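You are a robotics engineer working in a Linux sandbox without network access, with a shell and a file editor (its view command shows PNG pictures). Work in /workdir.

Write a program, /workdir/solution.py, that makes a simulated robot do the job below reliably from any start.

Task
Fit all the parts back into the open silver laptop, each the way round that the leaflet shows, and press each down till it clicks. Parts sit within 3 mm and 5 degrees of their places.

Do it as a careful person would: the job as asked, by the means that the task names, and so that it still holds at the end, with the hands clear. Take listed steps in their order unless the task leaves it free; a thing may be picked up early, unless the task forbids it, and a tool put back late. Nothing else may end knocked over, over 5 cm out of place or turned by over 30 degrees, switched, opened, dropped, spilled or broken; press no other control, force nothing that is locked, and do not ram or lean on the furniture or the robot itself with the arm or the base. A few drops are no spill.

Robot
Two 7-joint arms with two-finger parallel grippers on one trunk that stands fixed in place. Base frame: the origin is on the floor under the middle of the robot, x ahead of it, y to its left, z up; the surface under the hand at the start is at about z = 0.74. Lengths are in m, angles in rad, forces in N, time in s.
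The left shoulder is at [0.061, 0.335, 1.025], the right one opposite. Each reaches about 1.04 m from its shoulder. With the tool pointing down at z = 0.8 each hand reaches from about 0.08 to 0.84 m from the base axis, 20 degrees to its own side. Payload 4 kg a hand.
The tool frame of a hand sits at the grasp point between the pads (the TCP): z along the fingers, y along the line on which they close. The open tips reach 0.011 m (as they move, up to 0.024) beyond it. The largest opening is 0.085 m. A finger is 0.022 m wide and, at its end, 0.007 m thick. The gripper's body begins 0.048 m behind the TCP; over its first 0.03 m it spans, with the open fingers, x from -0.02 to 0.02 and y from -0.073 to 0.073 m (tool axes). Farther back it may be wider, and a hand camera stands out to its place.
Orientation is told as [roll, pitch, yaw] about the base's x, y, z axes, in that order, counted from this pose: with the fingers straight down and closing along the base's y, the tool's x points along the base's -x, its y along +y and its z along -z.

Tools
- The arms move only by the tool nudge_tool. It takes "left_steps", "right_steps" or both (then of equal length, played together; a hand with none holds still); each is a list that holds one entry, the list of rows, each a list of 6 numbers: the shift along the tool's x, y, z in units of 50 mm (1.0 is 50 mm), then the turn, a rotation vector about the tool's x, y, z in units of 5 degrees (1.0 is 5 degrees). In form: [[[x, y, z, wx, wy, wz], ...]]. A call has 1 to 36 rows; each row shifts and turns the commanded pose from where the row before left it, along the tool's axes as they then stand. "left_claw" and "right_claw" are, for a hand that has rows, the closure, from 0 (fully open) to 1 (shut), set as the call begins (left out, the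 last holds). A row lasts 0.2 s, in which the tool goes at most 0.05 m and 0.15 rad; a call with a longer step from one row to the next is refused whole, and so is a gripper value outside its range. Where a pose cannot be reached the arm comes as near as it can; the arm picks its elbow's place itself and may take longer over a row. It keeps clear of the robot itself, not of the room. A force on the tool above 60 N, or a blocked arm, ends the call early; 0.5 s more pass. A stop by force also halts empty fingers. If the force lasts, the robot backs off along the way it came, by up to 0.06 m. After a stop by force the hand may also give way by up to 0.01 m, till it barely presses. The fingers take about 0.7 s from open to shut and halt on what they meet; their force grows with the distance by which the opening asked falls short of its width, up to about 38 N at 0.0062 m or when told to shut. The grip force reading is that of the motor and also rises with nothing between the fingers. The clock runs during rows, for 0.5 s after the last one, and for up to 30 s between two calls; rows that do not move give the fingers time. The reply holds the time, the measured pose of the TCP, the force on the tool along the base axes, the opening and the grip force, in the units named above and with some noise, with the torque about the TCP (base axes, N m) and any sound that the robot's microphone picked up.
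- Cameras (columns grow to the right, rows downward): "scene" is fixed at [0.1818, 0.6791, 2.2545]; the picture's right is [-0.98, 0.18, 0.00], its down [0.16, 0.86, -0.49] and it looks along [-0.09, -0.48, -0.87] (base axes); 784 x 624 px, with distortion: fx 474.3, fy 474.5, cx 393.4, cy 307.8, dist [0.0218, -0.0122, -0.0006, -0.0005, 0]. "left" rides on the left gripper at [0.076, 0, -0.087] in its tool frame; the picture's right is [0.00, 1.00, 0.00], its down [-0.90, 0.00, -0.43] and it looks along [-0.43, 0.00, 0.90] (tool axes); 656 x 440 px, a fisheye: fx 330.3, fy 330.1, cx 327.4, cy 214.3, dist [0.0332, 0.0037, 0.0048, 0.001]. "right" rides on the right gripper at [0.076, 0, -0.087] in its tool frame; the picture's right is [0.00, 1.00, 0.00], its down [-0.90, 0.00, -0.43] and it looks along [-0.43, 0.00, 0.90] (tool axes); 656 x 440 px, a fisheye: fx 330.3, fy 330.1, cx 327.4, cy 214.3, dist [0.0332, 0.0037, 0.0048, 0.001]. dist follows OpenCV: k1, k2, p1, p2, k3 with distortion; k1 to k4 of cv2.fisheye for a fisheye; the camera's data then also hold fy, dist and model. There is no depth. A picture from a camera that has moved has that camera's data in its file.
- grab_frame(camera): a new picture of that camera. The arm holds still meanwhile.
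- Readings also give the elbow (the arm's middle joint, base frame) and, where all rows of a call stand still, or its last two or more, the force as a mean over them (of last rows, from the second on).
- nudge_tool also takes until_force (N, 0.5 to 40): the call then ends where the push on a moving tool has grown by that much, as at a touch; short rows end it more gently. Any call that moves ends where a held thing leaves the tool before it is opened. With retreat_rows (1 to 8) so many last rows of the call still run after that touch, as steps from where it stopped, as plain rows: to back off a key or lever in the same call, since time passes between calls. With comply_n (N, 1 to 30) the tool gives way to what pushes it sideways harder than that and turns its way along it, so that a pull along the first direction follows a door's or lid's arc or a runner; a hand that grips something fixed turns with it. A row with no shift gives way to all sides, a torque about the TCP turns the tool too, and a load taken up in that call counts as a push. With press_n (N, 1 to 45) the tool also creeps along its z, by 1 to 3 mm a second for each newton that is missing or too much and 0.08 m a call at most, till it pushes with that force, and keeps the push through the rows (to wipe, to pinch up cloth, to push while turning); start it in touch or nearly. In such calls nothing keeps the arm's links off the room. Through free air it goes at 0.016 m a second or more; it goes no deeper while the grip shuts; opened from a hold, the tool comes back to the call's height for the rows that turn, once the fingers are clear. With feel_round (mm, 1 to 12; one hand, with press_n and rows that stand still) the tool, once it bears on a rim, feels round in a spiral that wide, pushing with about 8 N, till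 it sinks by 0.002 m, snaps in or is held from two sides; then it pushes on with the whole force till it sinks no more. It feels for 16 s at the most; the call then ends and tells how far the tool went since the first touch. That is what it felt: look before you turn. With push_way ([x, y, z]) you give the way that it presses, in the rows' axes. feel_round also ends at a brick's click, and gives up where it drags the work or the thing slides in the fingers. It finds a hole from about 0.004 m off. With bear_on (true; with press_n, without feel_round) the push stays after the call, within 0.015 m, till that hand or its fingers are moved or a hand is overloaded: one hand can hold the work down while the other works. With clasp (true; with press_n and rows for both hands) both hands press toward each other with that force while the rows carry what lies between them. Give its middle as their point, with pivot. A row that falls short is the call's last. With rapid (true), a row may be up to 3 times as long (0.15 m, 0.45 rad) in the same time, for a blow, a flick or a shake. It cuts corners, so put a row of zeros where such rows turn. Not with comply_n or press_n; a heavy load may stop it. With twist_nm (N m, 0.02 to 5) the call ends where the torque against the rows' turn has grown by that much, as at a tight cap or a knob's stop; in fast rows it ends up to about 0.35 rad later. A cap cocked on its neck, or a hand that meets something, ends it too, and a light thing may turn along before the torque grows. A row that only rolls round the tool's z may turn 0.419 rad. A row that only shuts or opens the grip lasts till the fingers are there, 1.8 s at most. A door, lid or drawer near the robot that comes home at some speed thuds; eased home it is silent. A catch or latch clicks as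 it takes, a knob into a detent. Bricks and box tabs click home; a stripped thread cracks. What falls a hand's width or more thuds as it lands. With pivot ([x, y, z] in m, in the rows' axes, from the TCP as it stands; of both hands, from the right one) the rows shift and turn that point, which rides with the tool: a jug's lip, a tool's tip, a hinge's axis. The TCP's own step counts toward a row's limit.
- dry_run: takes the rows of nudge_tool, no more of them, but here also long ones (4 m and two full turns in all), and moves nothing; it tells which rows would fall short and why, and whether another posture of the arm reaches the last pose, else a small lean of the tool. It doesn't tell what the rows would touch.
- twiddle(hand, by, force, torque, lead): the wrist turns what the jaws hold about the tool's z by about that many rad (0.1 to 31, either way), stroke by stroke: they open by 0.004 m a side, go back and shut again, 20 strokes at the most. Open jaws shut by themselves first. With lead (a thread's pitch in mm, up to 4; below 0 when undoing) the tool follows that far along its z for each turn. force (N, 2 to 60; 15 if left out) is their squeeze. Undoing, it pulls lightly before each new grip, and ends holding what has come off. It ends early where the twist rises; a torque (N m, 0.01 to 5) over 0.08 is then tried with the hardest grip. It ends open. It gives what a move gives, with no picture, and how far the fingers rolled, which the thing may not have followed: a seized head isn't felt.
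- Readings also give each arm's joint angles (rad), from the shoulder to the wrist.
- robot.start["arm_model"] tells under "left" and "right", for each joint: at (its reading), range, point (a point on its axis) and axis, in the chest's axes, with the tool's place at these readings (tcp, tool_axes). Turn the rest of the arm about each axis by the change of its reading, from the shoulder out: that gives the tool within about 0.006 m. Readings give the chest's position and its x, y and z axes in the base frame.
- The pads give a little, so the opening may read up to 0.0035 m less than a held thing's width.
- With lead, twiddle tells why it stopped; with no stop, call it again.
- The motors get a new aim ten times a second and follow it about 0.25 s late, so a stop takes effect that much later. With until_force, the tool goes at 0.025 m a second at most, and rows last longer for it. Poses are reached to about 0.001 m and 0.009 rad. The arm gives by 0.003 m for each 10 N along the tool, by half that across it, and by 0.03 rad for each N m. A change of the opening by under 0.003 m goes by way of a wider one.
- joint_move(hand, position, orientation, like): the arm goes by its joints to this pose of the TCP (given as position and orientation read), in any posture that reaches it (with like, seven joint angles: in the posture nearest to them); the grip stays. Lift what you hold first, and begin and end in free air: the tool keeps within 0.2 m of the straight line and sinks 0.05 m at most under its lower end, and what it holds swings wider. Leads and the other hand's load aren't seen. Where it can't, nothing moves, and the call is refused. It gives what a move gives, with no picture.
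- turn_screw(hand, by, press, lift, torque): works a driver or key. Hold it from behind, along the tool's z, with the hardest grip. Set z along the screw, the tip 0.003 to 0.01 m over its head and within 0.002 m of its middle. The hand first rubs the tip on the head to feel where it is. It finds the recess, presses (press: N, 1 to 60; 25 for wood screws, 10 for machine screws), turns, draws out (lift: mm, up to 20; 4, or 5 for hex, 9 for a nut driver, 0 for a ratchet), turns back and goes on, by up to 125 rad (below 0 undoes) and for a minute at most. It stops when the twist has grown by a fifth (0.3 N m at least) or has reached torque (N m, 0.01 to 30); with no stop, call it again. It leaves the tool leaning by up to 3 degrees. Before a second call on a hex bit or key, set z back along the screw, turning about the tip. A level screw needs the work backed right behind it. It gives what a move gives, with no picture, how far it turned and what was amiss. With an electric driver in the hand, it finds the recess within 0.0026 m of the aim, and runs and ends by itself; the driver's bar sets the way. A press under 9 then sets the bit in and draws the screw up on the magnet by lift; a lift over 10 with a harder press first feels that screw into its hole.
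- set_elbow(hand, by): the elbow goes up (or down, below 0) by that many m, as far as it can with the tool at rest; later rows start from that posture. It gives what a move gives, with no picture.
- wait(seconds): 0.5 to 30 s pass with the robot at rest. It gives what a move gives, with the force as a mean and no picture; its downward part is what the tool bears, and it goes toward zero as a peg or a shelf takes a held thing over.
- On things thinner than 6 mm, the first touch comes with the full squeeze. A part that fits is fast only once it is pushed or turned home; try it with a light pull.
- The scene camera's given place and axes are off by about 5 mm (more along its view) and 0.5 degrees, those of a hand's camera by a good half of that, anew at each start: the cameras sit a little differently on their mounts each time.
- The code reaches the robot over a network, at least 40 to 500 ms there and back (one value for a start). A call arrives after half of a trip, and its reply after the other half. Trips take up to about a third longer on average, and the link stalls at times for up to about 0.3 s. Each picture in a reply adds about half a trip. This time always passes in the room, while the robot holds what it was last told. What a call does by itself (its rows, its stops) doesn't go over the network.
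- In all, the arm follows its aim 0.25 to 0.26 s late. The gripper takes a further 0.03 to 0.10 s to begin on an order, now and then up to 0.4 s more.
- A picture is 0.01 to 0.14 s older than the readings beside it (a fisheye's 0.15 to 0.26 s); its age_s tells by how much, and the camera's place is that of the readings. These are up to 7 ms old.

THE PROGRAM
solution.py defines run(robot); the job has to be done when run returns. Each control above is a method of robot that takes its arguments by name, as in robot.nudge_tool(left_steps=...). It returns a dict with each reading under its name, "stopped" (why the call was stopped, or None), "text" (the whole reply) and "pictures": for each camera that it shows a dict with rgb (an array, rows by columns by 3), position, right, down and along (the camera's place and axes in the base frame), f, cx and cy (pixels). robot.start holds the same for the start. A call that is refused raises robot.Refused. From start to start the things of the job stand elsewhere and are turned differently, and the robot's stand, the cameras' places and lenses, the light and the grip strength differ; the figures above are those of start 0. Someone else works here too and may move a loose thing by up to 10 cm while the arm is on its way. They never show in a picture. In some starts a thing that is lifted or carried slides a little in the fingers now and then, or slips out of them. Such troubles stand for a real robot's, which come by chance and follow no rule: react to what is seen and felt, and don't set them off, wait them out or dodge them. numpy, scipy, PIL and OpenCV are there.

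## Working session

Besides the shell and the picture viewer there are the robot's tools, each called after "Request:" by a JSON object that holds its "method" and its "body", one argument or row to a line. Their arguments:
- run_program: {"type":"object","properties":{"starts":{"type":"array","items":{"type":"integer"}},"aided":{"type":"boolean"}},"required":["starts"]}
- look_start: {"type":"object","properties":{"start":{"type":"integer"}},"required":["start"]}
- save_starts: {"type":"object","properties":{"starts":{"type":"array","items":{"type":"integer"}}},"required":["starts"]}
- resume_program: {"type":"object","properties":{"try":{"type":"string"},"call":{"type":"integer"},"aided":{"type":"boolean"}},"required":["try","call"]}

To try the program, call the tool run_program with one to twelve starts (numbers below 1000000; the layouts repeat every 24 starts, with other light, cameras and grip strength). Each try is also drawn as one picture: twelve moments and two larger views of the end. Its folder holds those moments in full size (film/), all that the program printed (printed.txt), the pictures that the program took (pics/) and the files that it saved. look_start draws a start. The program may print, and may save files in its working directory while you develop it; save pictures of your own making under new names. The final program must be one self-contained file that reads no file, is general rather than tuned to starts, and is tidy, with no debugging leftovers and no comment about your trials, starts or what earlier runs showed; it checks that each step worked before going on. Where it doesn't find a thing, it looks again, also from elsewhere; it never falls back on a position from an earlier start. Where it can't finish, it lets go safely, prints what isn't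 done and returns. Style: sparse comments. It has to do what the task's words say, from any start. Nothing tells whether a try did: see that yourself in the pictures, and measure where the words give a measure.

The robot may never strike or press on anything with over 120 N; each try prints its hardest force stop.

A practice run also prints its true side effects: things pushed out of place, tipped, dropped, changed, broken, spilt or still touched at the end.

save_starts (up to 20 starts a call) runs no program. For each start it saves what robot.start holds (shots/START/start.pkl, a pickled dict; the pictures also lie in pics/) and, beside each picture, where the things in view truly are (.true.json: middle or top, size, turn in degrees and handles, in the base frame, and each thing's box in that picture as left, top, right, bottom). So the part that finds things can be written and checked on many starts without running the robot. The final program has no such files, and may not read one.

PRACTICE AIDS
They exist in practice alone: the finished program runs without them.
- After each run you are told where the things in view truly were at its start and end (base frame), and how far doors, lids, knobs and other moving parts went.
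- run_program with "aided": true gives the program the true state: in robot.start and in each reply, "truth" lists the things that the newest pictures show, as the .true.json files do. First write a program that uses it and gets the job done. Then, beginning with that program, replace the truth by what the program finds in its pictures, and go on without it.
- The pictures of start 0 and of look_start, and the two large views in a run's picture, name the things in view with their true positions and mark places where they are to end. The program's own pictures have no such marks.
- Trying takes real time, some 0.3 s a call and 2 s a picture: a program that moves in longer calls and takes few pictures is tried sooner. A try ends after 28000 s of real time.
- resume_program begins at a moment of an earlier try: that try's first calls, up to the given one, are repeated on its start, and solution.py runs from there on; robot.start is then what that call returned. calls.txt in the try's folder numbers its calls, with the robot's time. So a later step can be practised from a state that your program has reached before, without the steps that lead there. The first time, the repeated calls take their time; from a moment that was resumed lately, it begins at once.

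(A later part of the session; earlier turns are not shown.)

```bash
cd /workdir && cat dev/p5_scene.py dev/p6_plan.py
```

```text
# What lies where.

LEAFLET = np.array([(x, y, z) for y in (-0.21, 0.21) for x, z in ((0, 0), (0.195, 0), (0.15, 0.265), (0.195, 0.265))])
REST_HEIGHT = 0.014
LEVELS = [(0, MAT), (REST_HEIGHT, PINK), (0.013, None)]
GLIMPSED, SURE = 0.6, 0.65


class Part:
    def __init__(self, kind):
        self.kind = self.side = kind
        self.place = self.last_seen = self.bay = None
        self.handled = self.pressed = False
        self.vain_searches = 0
        self.failures = Counter()

    @property
    def model(self):
        return self.side.model

    @contextlib.contextmanager
    def trying(self, hold):
        """Count a mishap against the hold, so that another one is preferred next time."""
        try:
            yield
        except Mishap:
            self.failures[hold.arm, hold.grip] += 1
            raise

    def mistrust(self, hold):
        alike = [hold.grip._replace(turn=hold.grip.turn + turn) for turn in (-180, 0, 180)]
        return (2.2 * sum(count for (_, grip), count in self.failures.items() if grip in alike)
                + self.failures[hold.arm, hold.grip])

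    def turned_like(self, place, other):
        """Of the poses that look the same as place, the one that is turned most like other."""
        if other is None or self.side.symmetry == 1:
            return place
        turn = wrap(yaw_of(other) - yaw_of(place))
        return place @ pose(yaw=turn - wrap(turn, np.pi) if self.side.symmetry == 2 else turn)

    def offset(self, place, other):
        """How far, seen from above, the part's corners lie apart in the two poses."""
        return np.linalg.norm((apply(place, self.model.corners) - apply(other, self.model.corners))[:, :2], axis=1).max()


def footprint(model, place, margin=0.0):
    counts = ((model.high - model.low + 2 * margin) / 0.012).astype(int) + 2
    xs, ys = map(np.linspace, model.low - margin, model.high + margin, counts)
    return apply(place, [(x, y, 0) for x in xs for y in ys])


def covers(model, place, points, margin=0.0):
    local = apply(inv(place), points)[..., :2]
    return ((local > model.low - margin) & (local < model.high + margin)).all(-1)


def patches(mask, size):
    """What is left of a mask without all that is narrower than size."""
    return cv2.morphologyEx(mask.astype(np.uint8), cv2.MORPH_OPEN, np.ones((size, size))) > 0


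class Scene:
    CENTRE, REACH, MAPPED, CELL_SIZE = (0.6, 0, BENCH_Z), (0.42, 0.65), (0.55, 0.8), 0.005

    def __init__(self):
        self.parts = [Part(kind) for kind in LEAFLET_ORDER for _ in kind.bays]
        self.laptop = self.leaflet = None
        self.cells = top_view([], self.CENTRE, self.MAPPED, self.CELL_SIZE)[0]
        self.bare = np.zeros(self.cells.shape[:2], bool)
        self.foreign = ~self.bare

    def seat(self, bay):
        return self.laptop @ pose(np.multiply(bay, MM))

    def open_bays(self, kind):
        return [bay for bay in kind.bays if all(part.bay != bay for part in self.parts)]

    def loose(self, but=None):
        return [part for part in self.parts if part is not but and not part.bay and part.place is not None]

    def note(self, part, place):
        place = place if tilt_of(place) > 0.04 else levelled(place)
        if self.lies_at(0, place):
            place[2, 3] = BENCH_Z
        part.place = part.last_seen = part.turned_like(place, self.laptop if part.side.symmetry > 2 else part.last_seen)

    def lies_at(self, height, place):
        return (abs(place[2, 3] - BENCH_Z - height) < 0.0025 and tilt_of(place) < 0.01
                and not covers(LAPTOP, self.laptop, place[:3, 3]))

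    def fit_laptop(self, views, guesses, slack=LYING):
        found = NOTHING
        for guess, spans in itertools.product(guesses, (NARROW, BROAD)):
            bodies = [apply(guess, part.model.corners + np.multiply(part.bay, MM)) for part in self.parts if part.bay]
            place, support = fit([clearest(views, LAPTOP, guess).without(bodies)], LAPTOP, guess, slack, spans=spans)
            found = best_of([found, Sighting(support, place)])
        if found.merit > GLIMPSED:
            self.laptop = pose((*found.place[:2, 3], BENCH_Z), yaw_of(found.place))
        return found.merit > GLIMPSED

    def find_laptop(self, views):
        fitted = [Face(face.outline + part.bay[:2], face.z, face.colour, None)
                  for part in self.parts if part.bay for face in part.model.faces]
        guesses = match(views, Model(14, LAPTOP.faces + fitted, piece=50), self.CENTRE, (0.3, 0.4), 0.004,
                        np.radians(range(0, 360, 3)), MAT, shown=0.25)
        return self.fit_laptop(views, [guess for _, guess in itertools.islice(guesses, 3)], ANYHOW)

    def find_leaflet(self, views):
        score, place = next(match(views, LEAFLET_EDGE, (0.78, 0, BENCH_Z), (0.22, 0.4), 0.004,
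                                  np.radians(np.arange(-36, 37, 1.5)), None, shown=0.5))
        if score > 0.6:
            self.leaflet = place
        return score > 0.6

    def find_part(self, part, views, centre=CENTRE, reach=REACH, levels=LEVELS, least=GLIMPSED):
        def allowed(place):
            return (self.on_map(self.foreign, apply(place, part.model.dots)).mean() < 0.4
                    and all(apart(place, twin) > 0.02 for twin in twins))

        def borne(place):
            foot = place[:3, 3]
            on_mat = self.on_map(self.bare, foot).all() and not covers(LAPTOP, self.laptop, foot, 0.008)
            return allowed(place) and on_mat == (foot[2] == BENCH_Z)

        twins = [self.seat(bay) for bay in part.kind.bays if bay not in self.open_bays(part.kind)]
        twins += [other.place for other in self.loose(part) if other.kind is part.kind]
        views, count = self.past_leaflet(views), 1
        if max(reach) > 0.05:
            self.map_mat(views, 0.08)
            count = 4
        sightings = [(recognise(views, part.kind, centre, reach, levels, count, allowed), part.kind)]
        sightings += [(recognise_wrong_side(views, side, centre, reach, 2 * count, borne), side)
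                      for side in WRONG_SIDES if part.handled and side.name == part.kind.name]
        found, side = max(sightings, key=lambda pair: pair[0].merit)
        if part.last_seen is not None and len(views) == 1 and (side is part.kind or found.merit < least):
            merit, place = sight(views[0], part.kind.model, part.last_seen, LYING)
            found, side = best_of([sightings[0][0], Sighting(merit + 0.1 * (not part.failures), place)]), part.kind
        if found.merit > least:
            part.side = side
            self.note(part, found.place)
            self.bare |= covers(part.model, part.place, self.cells, 0.016) & self.lies_at(0, part.place)
        return found.merit > least

    def past_leaflet(self, views):
        return [view.without([apply(self.leaflet, LEAFLET)]) for view in views]

    def map_mat(self, views, width):
        """Note the bare mat. All else that is wider than width stays foreign: the floor and other people's work."""
        image = top_view(views, self.CENTRE, self.MAPPED, self.CELL_SIZE)[1]
        red, green, blue = image.transpose(2, 0, 1)
        mat = (green > 1.05 * np.maximum(red, blue)) & (green < 1.35 * np.minimum(red, blue)) & (green > 60)
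        labels = cv2.connectedComponents((~patches(~patches(mat, 3), 3)).astype(np.uint8), connectivity=4)[1]
        self.bare |= (labels > 0) & (np.bincount(labels.ravel())[labels] > 400)
        self.bare |= covers(LAPTOP, self.laptop, self.cells, 0.016)
        self.foreign &= patches(~self.bare, round(width / self.CELL_SIZE) | 1)

    def on_map(self, values, points):
        cells = (np.reshape(points, (1, -1, 3)) - self.cells[0, 0])[..., :2] / self.CELL_SIZE
        return sample(values.astype(np.float32), cells)

    def find_parts(self, views):
        self.map_mat(self.past_leaflet(views), 0.19)
        beside = [view.without([apply(self.laptop, LAPTOP.corners[::2])]) for view in views]
        for part in self.parts:
            self.find_part(part, beside, levels=LEVELS[:2])

    def room(self, part):
        """A function that gives the least distance of points from anything on the mat but this part."""
        free = self.bare & ~covers(LAPTOP, self.laptop, self.cells)
        for other in self.loose(part):
            free &= ~covers(other.model, other.place, self.cells)
        distance = cv2.distanceTransform(free.astype(np.uint8), cv2.DIST_L2, 5) * self.CELL_SIZE
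        return lambda points: self.on_map(distance, points).min()

    def headroom(self):
        """A function that tells how far balls in a hand's frame stay over what may stand on foreign ground."""
        depth = cv2.distanceTransform(self.foreign.astype(np.uint8), cv2.DIST_L2, 5) * self.CELL_SIZE
        skyline = BENCH_Z + np.minimum(3 * (depth - 0.01), 0.14)

        def over(hand, balls):
            points = apply(hand, balls[:, :3])
            return (points[:, 2] - balls[:, 3] - self.on_map(skyline, points)).min()
        return over

    def clearance(self, hand, balls):
        """How far balls given in the hand's frame stay off the leaflet and its prop."""
        if self.leaflet is None:
            return 1.0
        x, y, z = apply(inv(self.leaflet) @ hand, balls[:, :3]).T
        outside = np.max([0.5 * z - 0.866 * x, z - 0.265, x - 0.195], 0)
        beside = np.abs(y) - 0.21
        gaps = np.hypot(np.maximum(outside, 0), np.maximum(beside, 0)) + np.minimum(np.maximum(outside, beside), 0)
        return (gaps - balls[:, 3]).min()


# Planning. Costs are about one for every six degrees that the hand leans.

# A way to hold a part; frame is the hand's pose in the part's frame.
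Hold = namedtuple('Hold', 'cost arm grip frame')
# The next thing to do with a part: 'insert' it in bay or 'shift' it, both to place;
# or 'rake' or 'overturn' it, where place is the hand's last pose.
Move = namedtuple('Move', 'cost action hold place bay', defaults=[None])
CARRY_Z = BENCH_Z + 0.053
OFF_LEAFLET = 0.005
TAKING_PITCH, LEAVING_PITCH = 58, -56
NEVER = np.inf


def cheapest(options, count=None):
    return sorted((option for option in options if option[0] < NEVER), key=lambda option: option[0])[:count]


def grip_frame(grip, pitch):
    """The hand leaning about its closing line, with the tips' lower corner at the grip's height."""
    corner = np.sign(pitch) * FINGER
    inset = corner * (1 - abs(pitch) / 45) if grip.width else 0
    return (pose(np.multiply((grip.x, grip.y, grip.tips), MM), np.radians(grip.turn))
            @ pose((inset, 0, 0), lean=(0, np.radians(pitch))) @ pose((-corner, 0, tip_depth(grip.width * MM))))


def off_centre(grip, slide):
    x, y, _ = apply(pose((grip.x, grip.y, 0), np.radians(grip.turn)), (slide, 0, 0))
    return grip._replace(x=x, y=y, cost=grip.cost + abs(slide) / 4, fits=False)


def wide(grip):
    return min(grip.width * MM + 0.012, WIDEST)


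def hovering(hand, place):
    return shifted(hand, z=max(CARRY_Z - place[2, 3], 0.03))


class Planner:
    def __init__(self, scene, arms):
        self.scene, self.arms = scene, arms

    def margin(self, arm, hand, balls=hand_balls(WIDEST)):
        return min(arm.ease(hand), self.scene.clearance(hand, balls) - OFF_LEAFLET)

    def route(self, arm, end, balls):
        """The most direct way that stays in reach, off the leaflet and high over other people's things."""
        def tucked(hand, farthest, lift):
            distance, bearing, _ = arm.wrist(hand)
            lift += max(0, (balls[:, :3] @ hand[2, :3]).min() - balls[:, 2].min())
            twist = np.clip(arm.posture(hand)[2], 0.4, 2 * np.pi - 0.4)
            return arm.under_wrist(np.clip(distance, 0.4, farthest), bearing, hand[2, 3] + lift,
                                   bearing + arm.side * twist)

        def passable(hand):
            return arm.ease(hand) > min(0, arm.ease(start), arm.ease(end)) - 0.004 and (
                self.scene.clearance(hand, balls) > min(0.02, *(
                    0.8 * self.scene.clearance(stop, balls) + 0.05 * apart(stop, hand) - 0.001 for stop in (start, end))))

        start, headroom = arm.aim, self.scene.headroom()
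        detours, paths = [[]], []
        for farthest, lift in ((0.68, 0.01), (0.56, 0.01), (0.66, 0.1), (0.5, 0.1)):
            ends = [tucked(hand, farthest, lift) for hand in (start, end)]
            detours += [ends[:1], ends[1:], ends]
        for detour in detours:
            stops = [start, *detour, end]
            path = [hand for a, b in zip(stops, stops[1:]) for hand in arm.swing(a, b)]
            if all(passable(hand) for a, b in zip([start, *path], path) for hand in (blend(a, b, 0.5), b)):
                gaps = [headroom(hand, balls) for hand in (start, *path)]
                if min(gaps) > min(0, gaps[0], gaps[-1]) - 0.01:
                    return path
                paths.append((-min(gaps), path))
        if not paths:
            raise Mishap('no clear way for the hand')
        return cheapest(paths)[0][1]

    def reach(self, hold, model, place, spare=0.0):
        """Cost and pose of the hand for a part at place; far out the part may be canted a little."""
        arm = hold.arm
        if arm.ease(place @ hold.frame) < -0.04:
            return NEVER, None
        turn, balls = pose(yaw=yaw_of(hold.frame)), hand_balls(wide(hold.grip))
        best = NEVER, None
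        for roll in (0, 1.5, -1.5, 3, -3, 4.5, -4.5, 6, -6, 9, -9, 12, -12):
            canted = turn @ pose(lean=(np.radians(roll), 0)) @ turn.T
            heights = apply(canted, model.corners[::2])[:, 2]
            cost = 0.3 * abs(roll) + 900 * np.ptp(heights)
            if np.ptp(heights) > 0.005 or cost >= best[0]:
                break
            hand = shifted(place @ canted @ hold.frame, z=-heights.min())
            above = hovering(hand, place)
            if min(arm.ease(hand), arm.ease(above)) < spare:
                continue
            gap = min(self.scene.clearance(one, balls) for one in np.linspace(hand, above, 7))
            cost += 400 * max(0, 0.015 - gap) + 15 * max(0, abs((hand @ LENS)[1, 3]) - 0.42)
            cost += max(0, abs(arm.posture(hand)[2] - np.pi) - 2.2)
            if gap > OFF_LEAFLET and cost < best[0]:
                best = cost, hand
        return best

    def is_shallow(self, part, grip):
        """Whether the fingers cannot reach below a thin board as they should; only their corners will bite."""
        return grip.tips < 0 and not self.scene.lies_at(REST_HEIGHT, part.place)

    def meets_laptop(self, part, grip):
        """Whether a finger would come down on the laptop, for a part that lies beside it."""
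        tips = box(-1, 1, -1, 1) * (FINGER + MM, wide(grip) / 2 + 0.009) @ np.eye(2, 3)
        return (self.scene.lies_at(0, part.place)
                and covers(LAPTOP, self.scene.laptop, apply(part.place @ grip_frame(grip, 0), tips)).any())

    def holds(self, part, grips, pitches=range(-20, 45, 4)):
        for plain in grips:
            shallow = self.is_shallow(part, plain)
            for arm, turn, pitch in itertools.product(self.arms, (0, 180), pitches):
                if abs(pitch) >= 12 or not shallow:
                    grip = plain._replace(turn=plain.turn + turn)
                    yield Hold(grip.cost + 2 * shallow + max(pitch / 6, -pitch / 4), arm, grip, grip_frame(grip, pitch))

    def effort(self, arm, hand):
        return 0.15 * abs(arm.posture(hand)[2] - arm.posture(arm.aim)[2]) + min(2 * angle_between(hand, arm.aim), 0.5)

    def seats(self, part):
        return [(bay, self.scene.seat(bay) @ pose(yaw=2 * np.pi * k / part.kind.symmetry))
                for bay in self.scene.open_bays(part.kind) for k in range(part.kind.symmetry)]

    def bay_under(self, part):
        """The bay in which the part already lies, the right way round, or None."""
        return next((bay for bay, seat in self.seats(part) if part.side is part.kind
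                     and part.offset(part.turned_like(part.place, seat), seat) < 2.5 * MM), None)

    def picks(self, part):
        """All holds, each with the cost of taking the part with it; a hemmed-in part may be taken off centre."""
        scene, grips = self.scene, part.side.grips
        if scene.room(part)(footprint(part.model, part.place)) < 0.018 and not scene.lies_at(REST_HEIGHT, part.place):
            slides = (-7, 7) if part.side.symmetry > 2 else (-7, 7, -12, 12)
            grips = grips + [off_centre(grip, slide) for grip in grips for slide in slides]
        for grip in grips:
            dislike = 12 * self.meets_laptop(part, grip)
            for hold in self.holds(part, [grip]):
                cost, hand = self.reach(hold, part.model, levelled(part.place))
                if hand is not None:
                    cost += self.effort(hold.arm, hand)
                    if tilt_of(part.place) > 0.04:
                        cost += min(self.reach(hold, part.model, part.place)[0], 8)
                yield hold.cost + part.mistrust(hold) + dislike + cost, hold

    def next_move(self, part):
        moves = self.fitting_moves(part) if part.side is part.kind else self.righting_moves(part)
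        if not moves:
            raise Mishap('it lies out of reach')
        return cheapest(moves)[0]

    def fitting_moves(self, part):
        """Straight into a bay if one hold serves at both ends, else by way of a better place on the mat."""
        def suits(place):
            return any(self.reach(put, part.model, place, 0.005)[0] < 0.7 for _, put in puts)

        picks, puts, direct = list(self.picks(part)), [], []
        for pick, hold in (pair for pair in picks if pair[1].grip.fits):
            put, bay, seat = min(((self.reach(hold, part.model, seat)[0], bay, seat) for bay, seat in self.seats(part)),
                                 key=lambda option: option[0])
            puts.append((hold.cost + put, hold))
            direct.append(Move(pick + put, 'insert', hold, seat, bay))
        puts, moves = cheapest(puts, 4), cheapest(direct, 1)
        if not puts:
            raise Mishap('its bay is out of reach')
        puts = [put for put in puts if put[0] < puts[0][0] + 1.5]
        for cost, hold in cheapest(picks, 5):
            cost = cost - 0.7 * hold.cost + puts[0][0] + 3
            if all(cost < move.cost for move in moves):
                moves += [Move(cost, 'shift', hold, place) for place in self.stopover(part, hold, suits)]
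        least = puts[0][0] + min(part.mistrust(hold) for _, hold in picks)
        if all(move.cost > least + 7 for move in moves):
            moves += [move._replace(cost=least + max(7, move.cost - 4)) for move in self.rakes(part)]
        return moves

    def righting_moves(self, part):
        """A part that lies upside down is taken with the hand leaning far one way and let go leaning the other."""
        def has_room(hold, place):
            cost, hand = self.reach(hold, part.model, place, 0.004)
            if cost > 0.7:
                return False
            balls = hand_balls(wide(hold.grip))
            points = apply(hand, balls[:, :3])
            margin = 0.01 if place is part.place else 0.02
            return room(points[points[:, 2] - balls[:, 3] < BENCH_Z + 0.03]) > margin and headroom(hand, balls) > 0

        room, headroom = self.scene.room(part), self.scene.headroom()
        takes = sorted(self.holds(part, [grip for grip in part.side.grips if not grip.cost], [TAKING_PITCH]),
                       key=part.mistrust)
        for hold in (hold for hold in takes if has_room(hold, part.place)):
            leave = hold._replace(frame=grip_frame(hold.grip, LEAVING_PITCH))
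            for place in self.stopover(part, leave, functools.partial(has_room, leave)):
                return [Move(hold.cost, 'overturn', hold, place @ leave.frame)]
        for cost, hold in cheapest(self.picks(part), 3):
            for place in self.stopover(part, hold, lambda place: any(has_room(take, place) for take in takes)):
                return [Move(cost, 'shift', hold, place)]
        return []

    def stopover(self, part, hold, suits=lambda place: True):
        """A free place that suits, if there is one, where this hold can leave the part."""
        room, model = self.scene.room(part), part.model
        spots = [spot for spot in self.scene.cells[::6, ::6].reshape(-1, 3) if spot[0] > 0.3 and room(spot[None]) > 0.04]
        spots.sort(key=lambda spot: np.linalg.norm(spot - part.place[:3, 3]) - 3 * min(room(spot[None]), 0.09))
        for spot, turn in itertools.product(spots, sorted(range(-150, 181, 30), key=abs)):
            place = pose(spot, yaw_of(part.place) + np.radians(turn))
            if (hold.arm.ease(place @ hold.frame) > 0.004 and room(footprint(model, place)) > 0.028
                    and self.reach(hold, model, place, 0.004)[0] < 0.7 and suits(place)):
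                return [place]
        return []

    def rakes(self, part):
        """The best way, if any, to draw a part nearer with the finger tips set down behind it."""
        room, model, moves = self.scene.room(part), part.model, []
        holds = [hold for hold in self.holds(part, part.kind.grips) if tilt_of(hold.frame) < 0.5]
        for arm, turn in itertools.product(self.arms, range(0, 360, 90)):
            side = pose(yaw=np.radians(turn))
            x, y, _ = apply(side.T, model.corners).T
            middle = apply(side, (x.min() - 0.021, y.mean(), 0)) / MM
            grip = Grip(*middle[:2], turn, np.clip(0.7 * np.ptp(y) / MM - 12, 1, 70), 3.5, 0)
            frames = [grip_frame(grip, pitch) for pitch in range(4, 56, 4)]
            behind = apply(part.place @ side, [(x.min() - 0.02, y.mean() + k * grip.width * MM, 0) for k in (-0.5, 0.5)])

            def best_hold(place):
                options = (Hold(tilt_of(frame) * 10, arm, grip, frame) for frame in frames)
                options = (hold._replace(cost=hold.cost + self.reach(hold, model, place)[0]) for hold in options)
                return next(iter(cheapest(options)), None)

            start = best_hold(levelled(part.place))
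            if start is None or room(behind) < 0.01 or part.place[2, 3] > BENCH_Z + 0.004:
                continue
            for length, veer in itertools.product((0.04, 0.07, 0.1, 0.13, 0.16), (0, 0.35, -0.35)):
                way = (part.place @ side)[:3, :3] @ (length * np.cos(veer), length * np.sin(veer), 0)
                end = shifted(part.place, *way)
                pushed = end @ side @ pose((0.01, 0, 0)) @ side.T
                swept = np.vstack([footprint(model, shifted(part.place, *way * k)) for k in (0.25, 0.5, 0.75, 1)])
                if room(swept) > 0.008 and room(footprint(model, end)) > 0.018 and (finish := best_hold(pushed)):
                    gain = arm.wrist(part.place)[0] - arm.wrist(end)[0]
                    after = min(40 - 100 * gain if gain > 0.03 else NEVER,
                                *(hold.cost + self.reach(hold, model, end)[0] for hold in holds))
                    moves.append(Move(start.cost + 20 * length + 3 * abs(veer) + after, 'rake', start,
                                      pushed @ finish.frame))
        return cheapest(moves, 1)

    def press_pose(self, part, spot):
        """An arm, and the pose of its hand with the shut tips on a spot of the part."""
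        options = []
        for hold in self.holds(part, [Grip(*spot[:2], turn, 0, spot[2], 0) for turn in (0, 45, 90, 135)]):
            arm, hand = hold.arm, part.place @ hold.frame
            if all(self.margin(arm, one, hand_balls(0)) > 0 for one in (hand, hovering(hand, part.place))):
                options.append((hold.cost + 6 * self.effort(arm, hand) + 10 * apart(arm.aim, hand), arm, hand))
        if not options:
            raise Mishap('it cannot be reached to press it')
        return cheapest(options)[0][1:]

    def vantage(self, arm, point, height):
        """A pose from which the camera sees the point well, or None."""
        options = []
        for yaw, pitch in itertools.product(np.radians(range(0, 360, 20)), np.radians((0, 12, 24, 36))):
            hand = pose(yaw=yaw, lean=(0, pitch))
            sight_line = apply(hand, (0.3, 0, -1))
            hand[:3, 3] = point + height * sight_line / sight_line[2] - (hand @ LENS)[:3, 3]
            for back in (0, 0.05, 0.1, 0.15):
                distance, bearing, _ = arm.wrist(hand)
                near = arm.under_wrist(distance - back, bearing, hand[2, 3], yaw, (0, pitch))
                if self.margin(arm, near) > 0.004:
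                    options.append((4 * pitch + 30 * back + 3 * self.effort(arm, near), near))
        return next((hand for _, hand in cheapest(options)), None)
```

```bash
cd /workdir && cat dev/p7_job.py; cat dev/rec.py; cat lg.sh
```

```text
# The job.

SURVEYS = [[(0.62, 0.28), (0.38, 0.3)], [(0.68, 0.44), (0.66, 0.12), (0.36, 0.1)]]
SQUEEZE = 0.006
AT_LIMIT = -0.005


class Job:
    def __init__(self, robot):
        readings = dict(robot.start)
        self.arms = [Arm(robot, name, readings) for name in ('left', 'right')]
        self.views = [arm.view(robot.start['pictures'][arm.name]) for arm in self.arms]
        self.scene = Scene()
        self.planner = Planner(self.scene, self.arms)
        self.part = self.hold = None

    def balls(self, arm, opening=None):
        balls = hand_balls(round(opening or arm.read('opening'), 3))
        if self.hold is None or self.hold.arm is not arm:
            return balls
        return np.vstack([balls, np.c_[apply(inv(self.hold.frame), self.part.model.corners), np.zeros(8)]])

    def go(self, arm, end, opening=None):
        # The readings slowly correct what is known of the commanded pose.
        arm.aim = blend(arm.aim, arm.hand, 0.3)
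        stopped = arm.play(self.planner.route(arm, end, self.balls(arm, opening)) + [end] * 2, opening)
        if stopped:
            arm.play(arm.line(shifted(arm.aim, z=0.05)))
            raise Mishap(stopped)
        if np.linalg.norm((arm.hand - end)[:3, 3]) > 0.012 or angle_between(arm.hand, end) > 0.05:
            arm.aim = arm.hand
            raise Mishap('the arm fell short of its aim')

    def park(self, arm):
        aside = arm.under_wrist(0.38, 0.9 * arm.side, 0.98, 3.1 * arm.side)
        if apart(arm.aim, aside) > 0.02:
            self.go(arm, aside)

    def travel(self, arm, end, opening=None):
        self.park(next(other for other in self.arms if other is not arm))
        self.go(arm, end, opening)

    def look(self, arm):
        """A view with the part in the hand masked out."""
        view = arm.look()
        return view.without([apply(view.hand @ inv(self.hold.frame), self.part.model.corners)] if self.hold else [])

    def survey(self, stations):
        views = []
        for arm in self.arms:
            for x, y in stations:
                hand = pose((x, y * arm.side, 1.04))
                self.go(arm, hand @ pose(yaw=arm.wrist(hand)[1] + 0.4 * arm.side), 0.07)
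                views.append(arm.look())
            self.park(arm)
        return views

    def prepare(self):
        scene = self.scene
        for arm, view in zip(self.arms, self.views):
            arm.balance = white_balance(view)
            view.image *= arm.balance
        for stations in SURVEYS:
            self.views += self.survey(stations)
            if scene.find_laptop(self.views) and scene.find_leaflet(self.views):
                break
        else:
            raise Mishap('the laptop and its leaflet were not found')
        for arm in reversed(self.arms):
            self.calibrate(arm)
        scene.leaflet = fit(self.views, SHEET, scene.leaflet, LYING)[0]
        scene.find_parts(self.views)

    def circle(self, arm):
        """Views of the laptop from three sides."""
        distance, bearing, _ = arm.wrist(self.scene.laptop)
        views = []
        for twist in (0.8, 2.7, 4.6):
            hand = arm.under_wrist(np.clip(distance, 0.45, 0.65), bearing, 0.86, bearing + arm.side * twist)
            self.travel(arm, hand @ pose((0.03, 0, 0)), WIDEST)
            views.append(arm.look())
        return views

    def calibrate(self, arm):
        """Find how the camera sits on its mount."""
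        for _ in range(3):
            views = self.circle(arm)
            self.scene.find_laptop(views[-1:]) or self.scene.find_laptop(views)
            place, _ = fit(views, LAPTOP, self.scene.laptop, LYING, arm.mount, BROAD)
            if all(fit([view], LAPTOP, place, [0.01] * 6, spans=[2.5])[1] > GLIMPSED for view in views):
                self.scene.laptop = place
                return
            arm.mount[:] = 0
        raise Mishap('the laptop was not seen clearly')

    def inspect(self):
        """Look the laptop over; a part that is not seen in its bay counts as not fitted."""
        scene = self.scene
        views = self.circle(min(self.arms, key=lambda arm: arm.wrist(scene.laptop)[0]))
        if not (scene.fit_laptop(views, [scene.laptop]) or scene.find_laptop(views)):
            raise Mishap('the laptop was not seen clearly for the last check')
        scene.fit_laptop(views, [scene.laptop])
        for part in scene.parts:
            seat = scene.seat(part.bay)
            found = best_of(sight(view, part.model, seat, LYING) for view in views)
            if found is not NOTHING and (found.merit < 0.45 or apart(found.place, seat) > 3 * MM):
                part.bay = part.place = None

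    def search(self, part):
        """Look round where the part was last seen, then all over the bench."""
        if part.last_seen is not None:
            point = np.r_[part.last_seen[:2, 3], BENCH_Z]
            near, far = sorted(self.arms, key=lambda arm: arm.wrist(part.last_seen)[0] + apart(arm.aim, part.last_seen))
            for arm, height in ((near, 0.24), (far, 0.2)):
                hand = self.planner.vantage(arm, point, height)
                if hand is not None:
                    self.travel(arm, hand, WIDEST)
                    if self.scene.find_part(part, [arm.look()], point, (0.28, 0.28)):
                        return
        for stations in SURVEYS:
            views = self.survey(stations)
            self.scene.find_laptop(views)
            if self.scene.find_part(part, views):
                return
        part.vain_searches += 1
        raise Mishap('it was not found')

    def approach(self, part):
        """Hover over the part until a close look agrees with the plan; gives the move and the hand's pose."""
        for _ in range(4):
            if part.place is None:
                self.search(part)
            planned, side, move = part.place, part.side, self.planner.next_move(part)
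            arm = move.hold.arm
            hand = self.planner.reach(move.hold, part.model, levelled(planned))[1]
            with part.trying(move.hold):
                self.travel(arm, hovering(hand, planned), wide(move.hold.grip))
            view, part.place = arm.look(), None
            if not self.scene.find_part(part, [view], planned[:3, 3], (0.02, 0.02), least=SURE):
                part.failures[arm, move.hold.grip] += 0.4
                self.scene.find_part(part, [view], planned[:3, 3], (0.13, 0.13), least=SURE)
            elif part.side is side and part.offset(planned, part.place) < 0.012 and abs((planned - part.place)[2, 3]) < 0.008:
                if not any(self.scene.lies_at(height, part.place) for height in (0, REST_HEIGHT)):
                    self.triangulate(part, arm, view)
                hand = self.planner.reach(move.hold, part.model, part.place, AT_LIMIT)[1]
                if hand is not None:
                    return move, hand
        part.place = part.last_seen = None
        raise Mishap('it was not seen clearly')

    def triangulate(self, part, arm, view):
        """Find the height and tilt of a part that lies on other things, with a view from each side."""
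        views, home = [view], arm.aim
        for side in (0.06, -0.06):
            hand = shifted(home, *side * home[:2, 1])
            if self.planner.margin(arm, hand) > 0:
                self.go(arm, hand)
                views.append(arm.look())
        self.go(arm, home)
        support, place = locate(views, part.model, part.place)
        if support > GLIMPSED:
            self.scene.note(part, place)

    def sink(self, arm, hand, leeway):
        """Lower the open fingers to their pose; they may be held up by leeway at most."""
        near = shifted(hand, z=0.014)
        start = shifted(hand, z=max(arm.aim[2, 3] - hand[2, 3] - 0.015, 0.014))
        path = arm.line(start, 0.005) + between(start, near, 0.005) + between(near, shifted(hand, z=0.001), 0.0025)
        touched = arm.play(path, until_force=5)
        for _ in range(4):
            miss = (hand - arm.hand)[:3, 3]
            if touched or (abs(miss[2]) < 0.7 * MM and np.hypot(*miss[:2]) < 1.6 * MM):
                break
            touched = arm.play([shifted(arm.aim, *0.7 * miss)], until_force=5)
        if arm.hand[2, 3] - hand[2, 3] > max(leeway, 1.5 * MM):
            raise Mishap('the fingers met something on the way down')

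    def grasp(self, part, hold, hand):
        arm, grip = hold.arm, hold.grip
        part.handled, part.pressed = True, False
        doubt = 0 if sum(part.failures.values()) < 2 else 3
        cant = abs(hand[:3, 1] @ part.place[:3, 2]) * grip.width
        deeper = 1.5 * self.planner.is_shallow(part, grip)
        hand = shifted(hand, z=-(np.clip(grip.tips - 1.5, 0, cant / 2) + deeper) * MM)
        self.sink(arm, hand, part.model.top - (grip.tips + 2.5 - doubt - deeper) * MM)
        frame = inv(part.place) @ arm.hand
        slide = (frame - hold.frame)[:3, 3]
        arm.play([arm.aim] * 2, grip.width * MM - SQUEEZE)
        self.hold = hold._replace(frame=shifted(hold.frame, *slide - hold.frame[:3, 1] * (slide @ hold.frame[:3, 1])))
        if abs(arm.read('opening') - grip.width * MM) > (1.5 + doubt) * MM:
            self.release(0.012)
            raise Mishap('the fingers did not close on it as they should')

    def release(self, play=0.005):
        arm = self.hold.arm
        self.part.place = self.part.last_seen = levelled(arm.hand @ inv(self.hold.frame))
        opening, self.hold = max(arm.read('opening'), self.hold.grip.width * MM) + play, None
        arm.play([arm.aim] * 3, opening)
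        arm.follow(arm.line(shifted(arm.aim, z=0.025), 0.009))

    def lowest(self, arm, hand):
        balls = self.balls(arm)
        return (apply(hand, balls[:, :3])[:, 2] - balls[:, 3]).min()

    def rise(self, arm, height=CARRY_Z):
        missing = height - 0.003 - self.lowest(arm, arm.aim)
        if missing > 0.009:
            arm.follow(arm.line(shifted(arm.aim, z=missing)))

    def rake(self, part, move, hand):
        arm = move.hold.arm
        self.sink(arm, hand, 0.002)
        end = shifted(move.place, z=(arm.aim - hand)[2, 3])
        stopped = arm.play(arm.line(end, 0.005), until_force=12)
        part.place = part.last_seen = shifted(part.place, *0.9 * (arm.hand - hand)[:2, 3])
        self.rise(arm)
        if stopped:
            raise Mishap('it would not slide')

    def carry(self, place):
        hand = self.planner.reach(self.hold, self.part.model, place, AT_LIMIT)[1]
        if hand is None:
            raise Mishap('its place cannot be reached with this hold')
        self.rise(self.hold.arm)
        self.travel(self.hold.arm, hovering(hand, place))
        return hand

    def set_down(self, place):
        arm, hand = self.hold.arm, self.carry(place)
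        near = shifted(hand, z=0.008)
        arm.play(arm.line(near, 0.005) + between(near, shifted(hand, z=-0.004), 0.0015), until_force=3)
        if arm.hand[2, 3] - hand[2, 3] > 0.007:
            self.scene.bare &= ~covers(self.part.model, place, self.scene.cells)
            raise Mishap('something lies where it was to be set down')
        self.release(0.01)

    def overturn(self, hand):
        arm = self.hold.arm
        hand = shifted(hand, z=BENCH_Z - 0.008 - self.lowest(arm, hand))
        self.rise(arm, BENCH_Z + 0.085)
        self.go(arm, shifted(hand, z=0.075))
        arm.play(arm.line(hand, 0.004), until_force=3)
        self.release(0.016)
        self.part.place = None

    def check_hold(self, view):
        """See how the part sits in the fingers, for it may have slid."""
        hold, model = self.hold, self.part.model
        axes = pose(np.multiply((hold.grip.x, hold.grip.y, hold.grip.tips), MM), yaw_of(hold.frame))
        order = [1, 0, 2, 4, 3, 5] if hold.grip.turn % 180 else slice(None)
        expected = view.hand @ inv(hold.frame)
        place, support = fit([view], model, expected, GRIPPED[order])
        found = Sighting(support - 0.15 * max(0, apart(place, expected) / MM - 1), place)
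        for sag, pitch in itertools.product((1, 3.5), (0, 0.15, -0.15)) if found.merit < 0.7 else ():
            guess = expected @ axes @ pose((0, 0, -sag * MM), lean=(0, pitch)) @ inv(axes)
            place, support = fit([view], model, guess, SLID[order])
            found = best_of([found, Sighting(support - 0.25, place)])
        if found.merit < 0.45:
            raise Mishap('it sits askew in the fingers')
        change = inv(expected) @ found.place
        if np.ptp(apply(change, model.corners[::2])[:, 2]) < 2 * MM:
            change = levelled(change @ pose((0, 0, model.height))) @ pose((0, 0, -model.height))
        self.hold = hold._replace(frame=inv(change) @ hold.frame)

    def follow_laptop(self, arm):
        point = self.scene.laptop[:3, 3]
        for height in (0.2, 0.3):
            hand = self.planner.vantage(arm, point, height)
            if hand is not None:
                self.travel(arm, hand)
                if self.scene.find_laptop([self.look(arm)]):
                    return
        raise Mishap('the laptop is no longer seen')

    def insert(self, part, move):
        scene, arm = self.scene, move.hold.arm
        way_round = pose(yaw=yaw_of(move.place) - yaw_of(scene.laptop))
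        for _ in range(4):
            planned = scene.seat(move.bay) @ way_round
            self.carry(planned)
            view = arm.look()
            self.check_hold(view)
            view = view.without([apply(view.hand @ inv(self.hold.frame), part.model.corners)])
            if scene.fit_laptop([view], [scene.laptop]):
                seat = scene.seat(move.bay) @ way_round
                hand = self.planner.reach(self.hold, part.model, seat, AT_LIMIT)[1]
                if hand is not None and apart(hand, arm.aim) < 0.02 and angle_between(hand, arm.aim) < 0.1:
                    break
            elif not scene.find_laptop([view]):
                self.follow_laptop(arm)
        else:
            raise Mishap('its bay was not seen clearly')
        clicks = arm.clicks
        self.lower(part, hand)
        self.release()
        part.place = part.last_seen = seat
        if arm.clicks <= clicks and not self.press(part):
            raise Mishap('it did not click')
        part.bay = move.bay

    def lower(self, part, hand):
        """Bring the part down between the corner guides; the joints stick, so this may take a few goes."""
        arm, held = self.hold.arm, inv(self.hold.frame)
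        clicks, near = arm.clicks, shifted(hand, z=0.011)
        path = arm.line(shifted(hand, z=0.022), 0.005) + between(shifted(hand, z=0.022), near, 0.004)
        for attempt in range(8):
            touched = arm.play(path + between(path[-1], shifted(path[-1], z=hand[2, 3] - path[-1][2, 3] - 0.006), 0.0011),
                               until_force=3)
            if arm.clicks > clicks:
                return
            if not self.holding() or 'left the tool' in str(touched):
                raise Mishap('it slipped out of the fingers')
            now = arm.hand
            if not touched:
                return
            if now[2, 3] - hand[2, 3] < 1.5 * MM:
                if tilt_of(hand @ held) < 0.02:
                    arm.touch(0.005, 7)
                return
            if part.offset(now @ held, hand @ held) < (0.55 + 0.05 * attempt + 3 * part.model.radius) * MM:
                return
            lifted = shifted(arm.aim, z=0.003)
            turn = pose(yaw=0.6 * wrap(yaw_of(hand) - yaw_of(now)) if part.model.radius > 0.05 else 0)
            aimed = shifted(lifted, *0.6 * (hand - now)[:2, 3])
            aimed[:3, :3] = (turn @ aimed)[:3, :3]
            path = [lifted, aimed]

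    def holding(self):
        return self.hold.arm.read('opening') > self.hold.grip.width * MM - SQUEEZE + 1.2 * MM

    def press(self, part):
        """Press the part with the shut finger tips; tells whether it clicked."""
        part.pressed = True
        for spot in part.kind.spots:
            arm, hand = self.planner.press_pose(part, spot)
            clicks = arm.clicks
            if angle_between(hand, arm.aim) > 0.3 or apart(hand, arm.aim) > 0.07:
                self.rise(arm)
                self.travel(arm, hovering(hand, part.place), 0.001)
            self.go(arm, shifted(hand, z=0.016), 0.001)
            near = shifted(hand, z=0.007)
            arm.play(arm.line(near, 0.005) + between(near, shifted(hand, z=-0.009), 0.0013), until_force=7)
            if arm.clicks == clicks:
                arm.touch(0.012, 16)
            arm.follow(arm.line(shifted(arm.aim, z=0.032)))
            if arm.clicks > clicks:
                return True
        return False

    def is_fast(self, arm):
        """Try the gripped part with a light pull."""
        start = arm.hand
        return arm.touch(-0.006, 4.5) and self.holding() and arm.hand[2, 3] - start[2, 3] < 2.5 * MM

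    def spare_clicks(self):
        """How many more catches were heard to take than parts are known to be fitted."""
        return sum(arm.clicks for arm in self.arms) - sum(bool(part.bay) for part in self.scene.parts)

    def advance(self, part):
        move, hand = self.approach(part)
        arm, bay = move.hold.arm, self.planner.bay_under(part)
        if bay and not part.pressed:
            if self.spare_clicks() > 0 or self.press(part):
                part.bay = bay
            return
        with part.trying(move.hold):
            if move.action == 'rake':
                self.rake(part, move, hand)
                return
            self.grasp(part, move.hold, hand)
            if bay and self.is_fast(arm):
                part.bay = bay
                self.release()
            elif move.action == 'overturn':
                self.overturn(move.place)
            elif move.action == 'shift':
                self.set_down(move.place)
            else:
                self.insert(part, move)
            self.rise(arm)

    def let_go(self):
        """Leave the hands empty and raised, with a held part laid on the mat if that can be done."""
        part = self.part
        if self.hold and self.holding():
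            with contextlib.suppress(Mishap):
                for place in self.planner.stopover(part, self.hold):
                    self.set_down(place)
        if self.hold and self.holding():
            self.hold.arm.touch(self.hold.arm.aim[2, 3] - BENCH_Z, 3, 0.003)
        with contextlib.suppress(Mishap):
            if self.hold:
                self.release(0.012)
                part.place = None
        for arm in self.arms:
            with contextlib.suppress(Mishap):
                self.rise(arm)

    def install(self, part):
        self.part = part
        for attempt in range(18):
            if attempt % 4 == 3:
                part.place = None
            try:
                self.advance(part)
            except Mishap as mishap:
                print(f'{part.kind.name}: {mishap}')
                self.let_go()
            if part.bay:
                return
            if part.vain_searches == 3:
                break
        raise Mishap(f'the {part.kind.name} could not be fitted')

    def secure(self):
        """If a catch has popped open again, press the parts until it clicks."""
        for part in self.scene.parts:
            if self.spare_clicks() < 0:
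                with contextlib.suppress(Mishap):
                    self.press(part)

    def missing(self):
        return [part for part in self.scene.parts if not part.bay]

    def work(self):
        self.prepare()
        for _ in range(2):
            for part in self.missing():
                self.install(part)
            self.secure()
            self.inspect()
            if not self.missing():
                return


def run(robot):
    job = Job(robot)
    try:
        job.work()
    except (Mishap, robot.Refused) as mishap:
        print(f'Stopping: {mishap}')
    with contextlib.suppress(Mishap, robot.Refused):
        job.let_go()
        for arm in job.arms:
            job.park(arm)
    missing = [part.kind.name for part in job.missing()]
    print(f'Not fitted: {", ".join(missing)}' if missing else 'All parts have clicked home.')
import pickle as _pk, time as _tm
class Rec:
    def __init__(s,robot):
        s._r=robot; s.start=robot.start; s.Refused=robot.Refused; s.n=0; s.f=open('log.txt','w'); s.truth=None; s.t=0
    def __getattr__(s,name):
        fn=getattr(s._r,name)
        def call(**kw):
            s.n+=1
            try: r=fn(**kw)
            except s.Refused as e:
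                s.f.write(f'#{s.n} {name} REFUSED {e}\n'); raise
            if r.get('truth'): s.truth=r['truth']
            s.t=r.get('time',s.t)
            if name=='grab_frame': s.f.write(f'#{s.n} grab {kw["camera"]} {r.get("heard") or ""}\n')
            elif name=='dry_run': s.f.write(f'#{s.n} dry {r["text"][:200]}\n')
            else:
                h='left' if 'left_steps' in kw or kw.get('hand')=='left' else 'right'
                rows=kw.get(h+'_steps',[[]])[0]
                o={k.replace(h+'_',''):(round(v,3) if isinstance(v,float) else v) for k,v in kw.items() if 'steps' not in k}
                ex={k:v for k,v in r.items() if not k.startswith(('left_','right_','chest','text','time','truth','pictures','left joints','right joints')) and v}
                s.f.write(f'#{s.n} t={r["time"]} {h[0]} n={len(rows)} d={np.round(np.sum(rows,0)[:3]*50,1).tolist() if rows else ""} {o or ""} p={np.round(np.array(r[h+"_position"])*1e3,1).tolist()} o={r[h+"_orientation"]} F={r.get(h+"_mean force",r[h+"_ft_force"])} w={r[h+"_opening"]} g={r[h+"_grip_force"]} j={np.round(r[h+"_joint angles"],1).tolist()} {ex or ""}\n'.replace('the force on the tool changed by as much as was asked; the commanded pose now lies on the row\'s line, as far along as the tool got','touch'))
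            s.f.flush()
            return r
        return call
    def log(s,*a): s.f.write('  '+' '.join(str(x) for x in a)+'\n'); s.f.flush()
def show(T): return '('+' '.join('%g'%(round(v,1)+0) for v in np.r_[T[:3,3]*1e3,np.degrees(lean_of(T)) if tilt_of(T)>.002 else [],np.degrees(yaw_of(T))])+')'
_view=Arm.view
def _newview(self,picture):
    v=_view(self,picture); _F.clear(); self.robot.f.write(f'#{self.robot.n} creep {show(inv(self.hand)@taken_from(picture))}\n'); n=self.robot.n or (998+(self.name=='right'))*10; v.n=n; v.truth=self.robot.truth
    cv2.imwrite(f'v{n:03d}.jpg',picture['rgb'][...,::-1],[cv2.IMWRITE_JPEG_QUALITY,97,cv2.IMWRITE_JPEG_SAMPLING_FACTOR,cv2.IMWRITE_JPEG_SAMPLING_FACTOR_444])
    with open('views.pkl','ab') as f: _pk.dump(dict(n=n,arm=self.name,hand=v.hand,opening=self.read('opening'),mount=self.mount.copy(),balance=self.balance.copy(),truth=v.truth,pic={k:picture[k] for k in('f','fy','cx','cy','dist')}),f)
    return v
Arm.view=_newview
_R=[None]
def _log(*a): _R[0].log(*a)
def _wrap(owner,name,after):
    fn=owner[name] if isinstance(owner,dict) else getattr(owner,name)
    def w(*a,**k):
        try: r=fn(*a,**k)
        except Mishap as e:
            if not hasattr(e,'told'): e.told=1; _log('!!',name,e)
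            raise
        try: s=after(r,*a,**k)
        except Exception as e: s=repr(e)
        if s: _log(name,s)
        return r
    if isinstance(owner,dict): owner[name]=w
    else: setattr(owner,name,w)
_NAMES=dict(zip([k.name for k in LEAFLET_ORDER],['blower fan','copper heat pipe','laptop ram board','yellow clock cell','wifi module','charging board','blue port board','slim disk','laptop speaker','flat battery']))
def _true(name,near=None):
    L=[t for t in _R[0].truth or [] if t['name']==_NAMES.get(name,name)]
    if near is not None: L=sorted(L,key=lambda t:np.linalg.norm(t['centre']-near[:3,3]))[:1]
    return ' '.join('T(%.0f %.0f %.0f %g t%s)'%(t['centre'][0]*1e3,t['centre'][1]*1e3,t['foot_top_z'][0]*1e3,t['yaw'],t.get('tilt')) for t in L)
_S=[]; _F=[]
_wrap(globals(),'sight',lambda r,*a,**k:_S.append(r))
_wrap(globals(),'fit',lambda r,*a,**k:_F.append(r[1]))
_wrap(globals(),'recognise',lambda r,v,kind,c,reach,*a,**k:f'{kind.name} r={reach[0]} {r.merit:.2f} {r.place is not None and show(r.place)} {_true(kind.name,r.place)}')
_wrap(globals(),'recognise_wrong_side',lambda r,*a:f'{r.merit:.2f} {r.place is not None and show(r.place)}')
_wrap(Scene,'fit_laptop',lambda r,s,v,g,*a:f'{max(_F[-2*len(g):]):.2f} {r and show(s.laptop)}')
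_wrap(Job,'calibrate',lambda r,j,a:f'{a.name} {np.round(a.mount*1e3,1).tolist()} {np.round(_F[-3:],2)} {show(j.scene.laptop)}')
_wrap(Job,'prepare',lambda r,j:f'leaflet {show(j.scene.leaflet)}'+str(cv2.imwrite('bare.png',j.scene.bare*np.uint8(255)))*0)
_wrap(Planner,'next_move',lambda m,p,part:f'== {part.kind.name} {m.action} {m.hold.arm.name} cost {m.cost:.1f} w={m.hold.grip.width} frame {show(m.hold.frame)} to {show(m.place)}')
_wrap(Job,'grasp',lambda r,j,*a:f'w={j.hold.arm.read("opening")} {show(j.hold.frame)}')
_wrap(Job,'check_hold',lambda r,j,v:f'{_F[0]:.2f} {max(_F):.2f} {show(j.hold.frame)} -> {show(v.hand@inv(j.hold.frame))} {_true(j.part.kind.name,v.hand)}')
_wrap(Job,'lower',lambda r,j,part,hand:f'clicks {j.hold.arm.clicks} {show(j.hold.frame@inv(hand)@j.hold.arm.hand@inv(j.hold.frame))}')
_wrap(Job,'triangulate',lambda r,j,p,*a:f'{_F[-1]:.2f} {show(p.place)}')
_wrap(Job,'press',lambda r,*a:str(r))
def _saved(r,j,part):
    _pk.dump(dict(n=_R[0].n,laptop=j.scene.laptop,leaflet=j.scene.leaflet,bare=j.scene.bare,parts=[(p.place,p.last_seen,p.bay) for p in j.scene.parts],arms=[(a.mount,a.balance,a.aim) for a in j.arms]),open(f'state{_R[0].n}.pkl','wb'))
    return f'{part.kind.name} done at call {_R[0].n} t={_R[0].t}'
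_wrap(Job,'install',_saved)
_wrap(Job,'inspect',lambda r,j:' '.join('%.2f/%.1f'%(b.merit,apart(b.place,p.last_seen)*1e3 if b.merit else 0) for k,p in enumerate(j.scene.parts) for b in [best_of(_S[-33:][3*k:3*k+3])]))
for _n in('advance','set_down','search','rake','let_go'): _wrap(Job,_n,lambda r,*a:None)
_run=run
def run(robot):
    _R[0]=Rec(robot); _run(_R[0])
# lg.sh RUN START [from to]: without range only the notes
f=/workdir/runs/$(printf %03d $1)_start$2/log.txt
if [ -z "$3" ]; then grep -v "^#" $f; else awk -v a=$3 -v b=$4 '/^#/{n=substr($1,2)+0} n>=a&&n<=b' $f; fi | sed -E "s/, 'stopped in row[^']*': .*//; s/\{'until_force': ([0-9.]+)\}/uf\1/; s/\{'stopped': .stopped in row ([0-9]+) \([a-z ]*\)/STOP\1/; s/, /,/g; s/ j=\[[^]]*\]/${J:+&}/; s/t=[0-9.]+ //; s/recognise /see /; s/next_move //; s/; the commanded pose.*//" | cut -c1-${W:-170}
```

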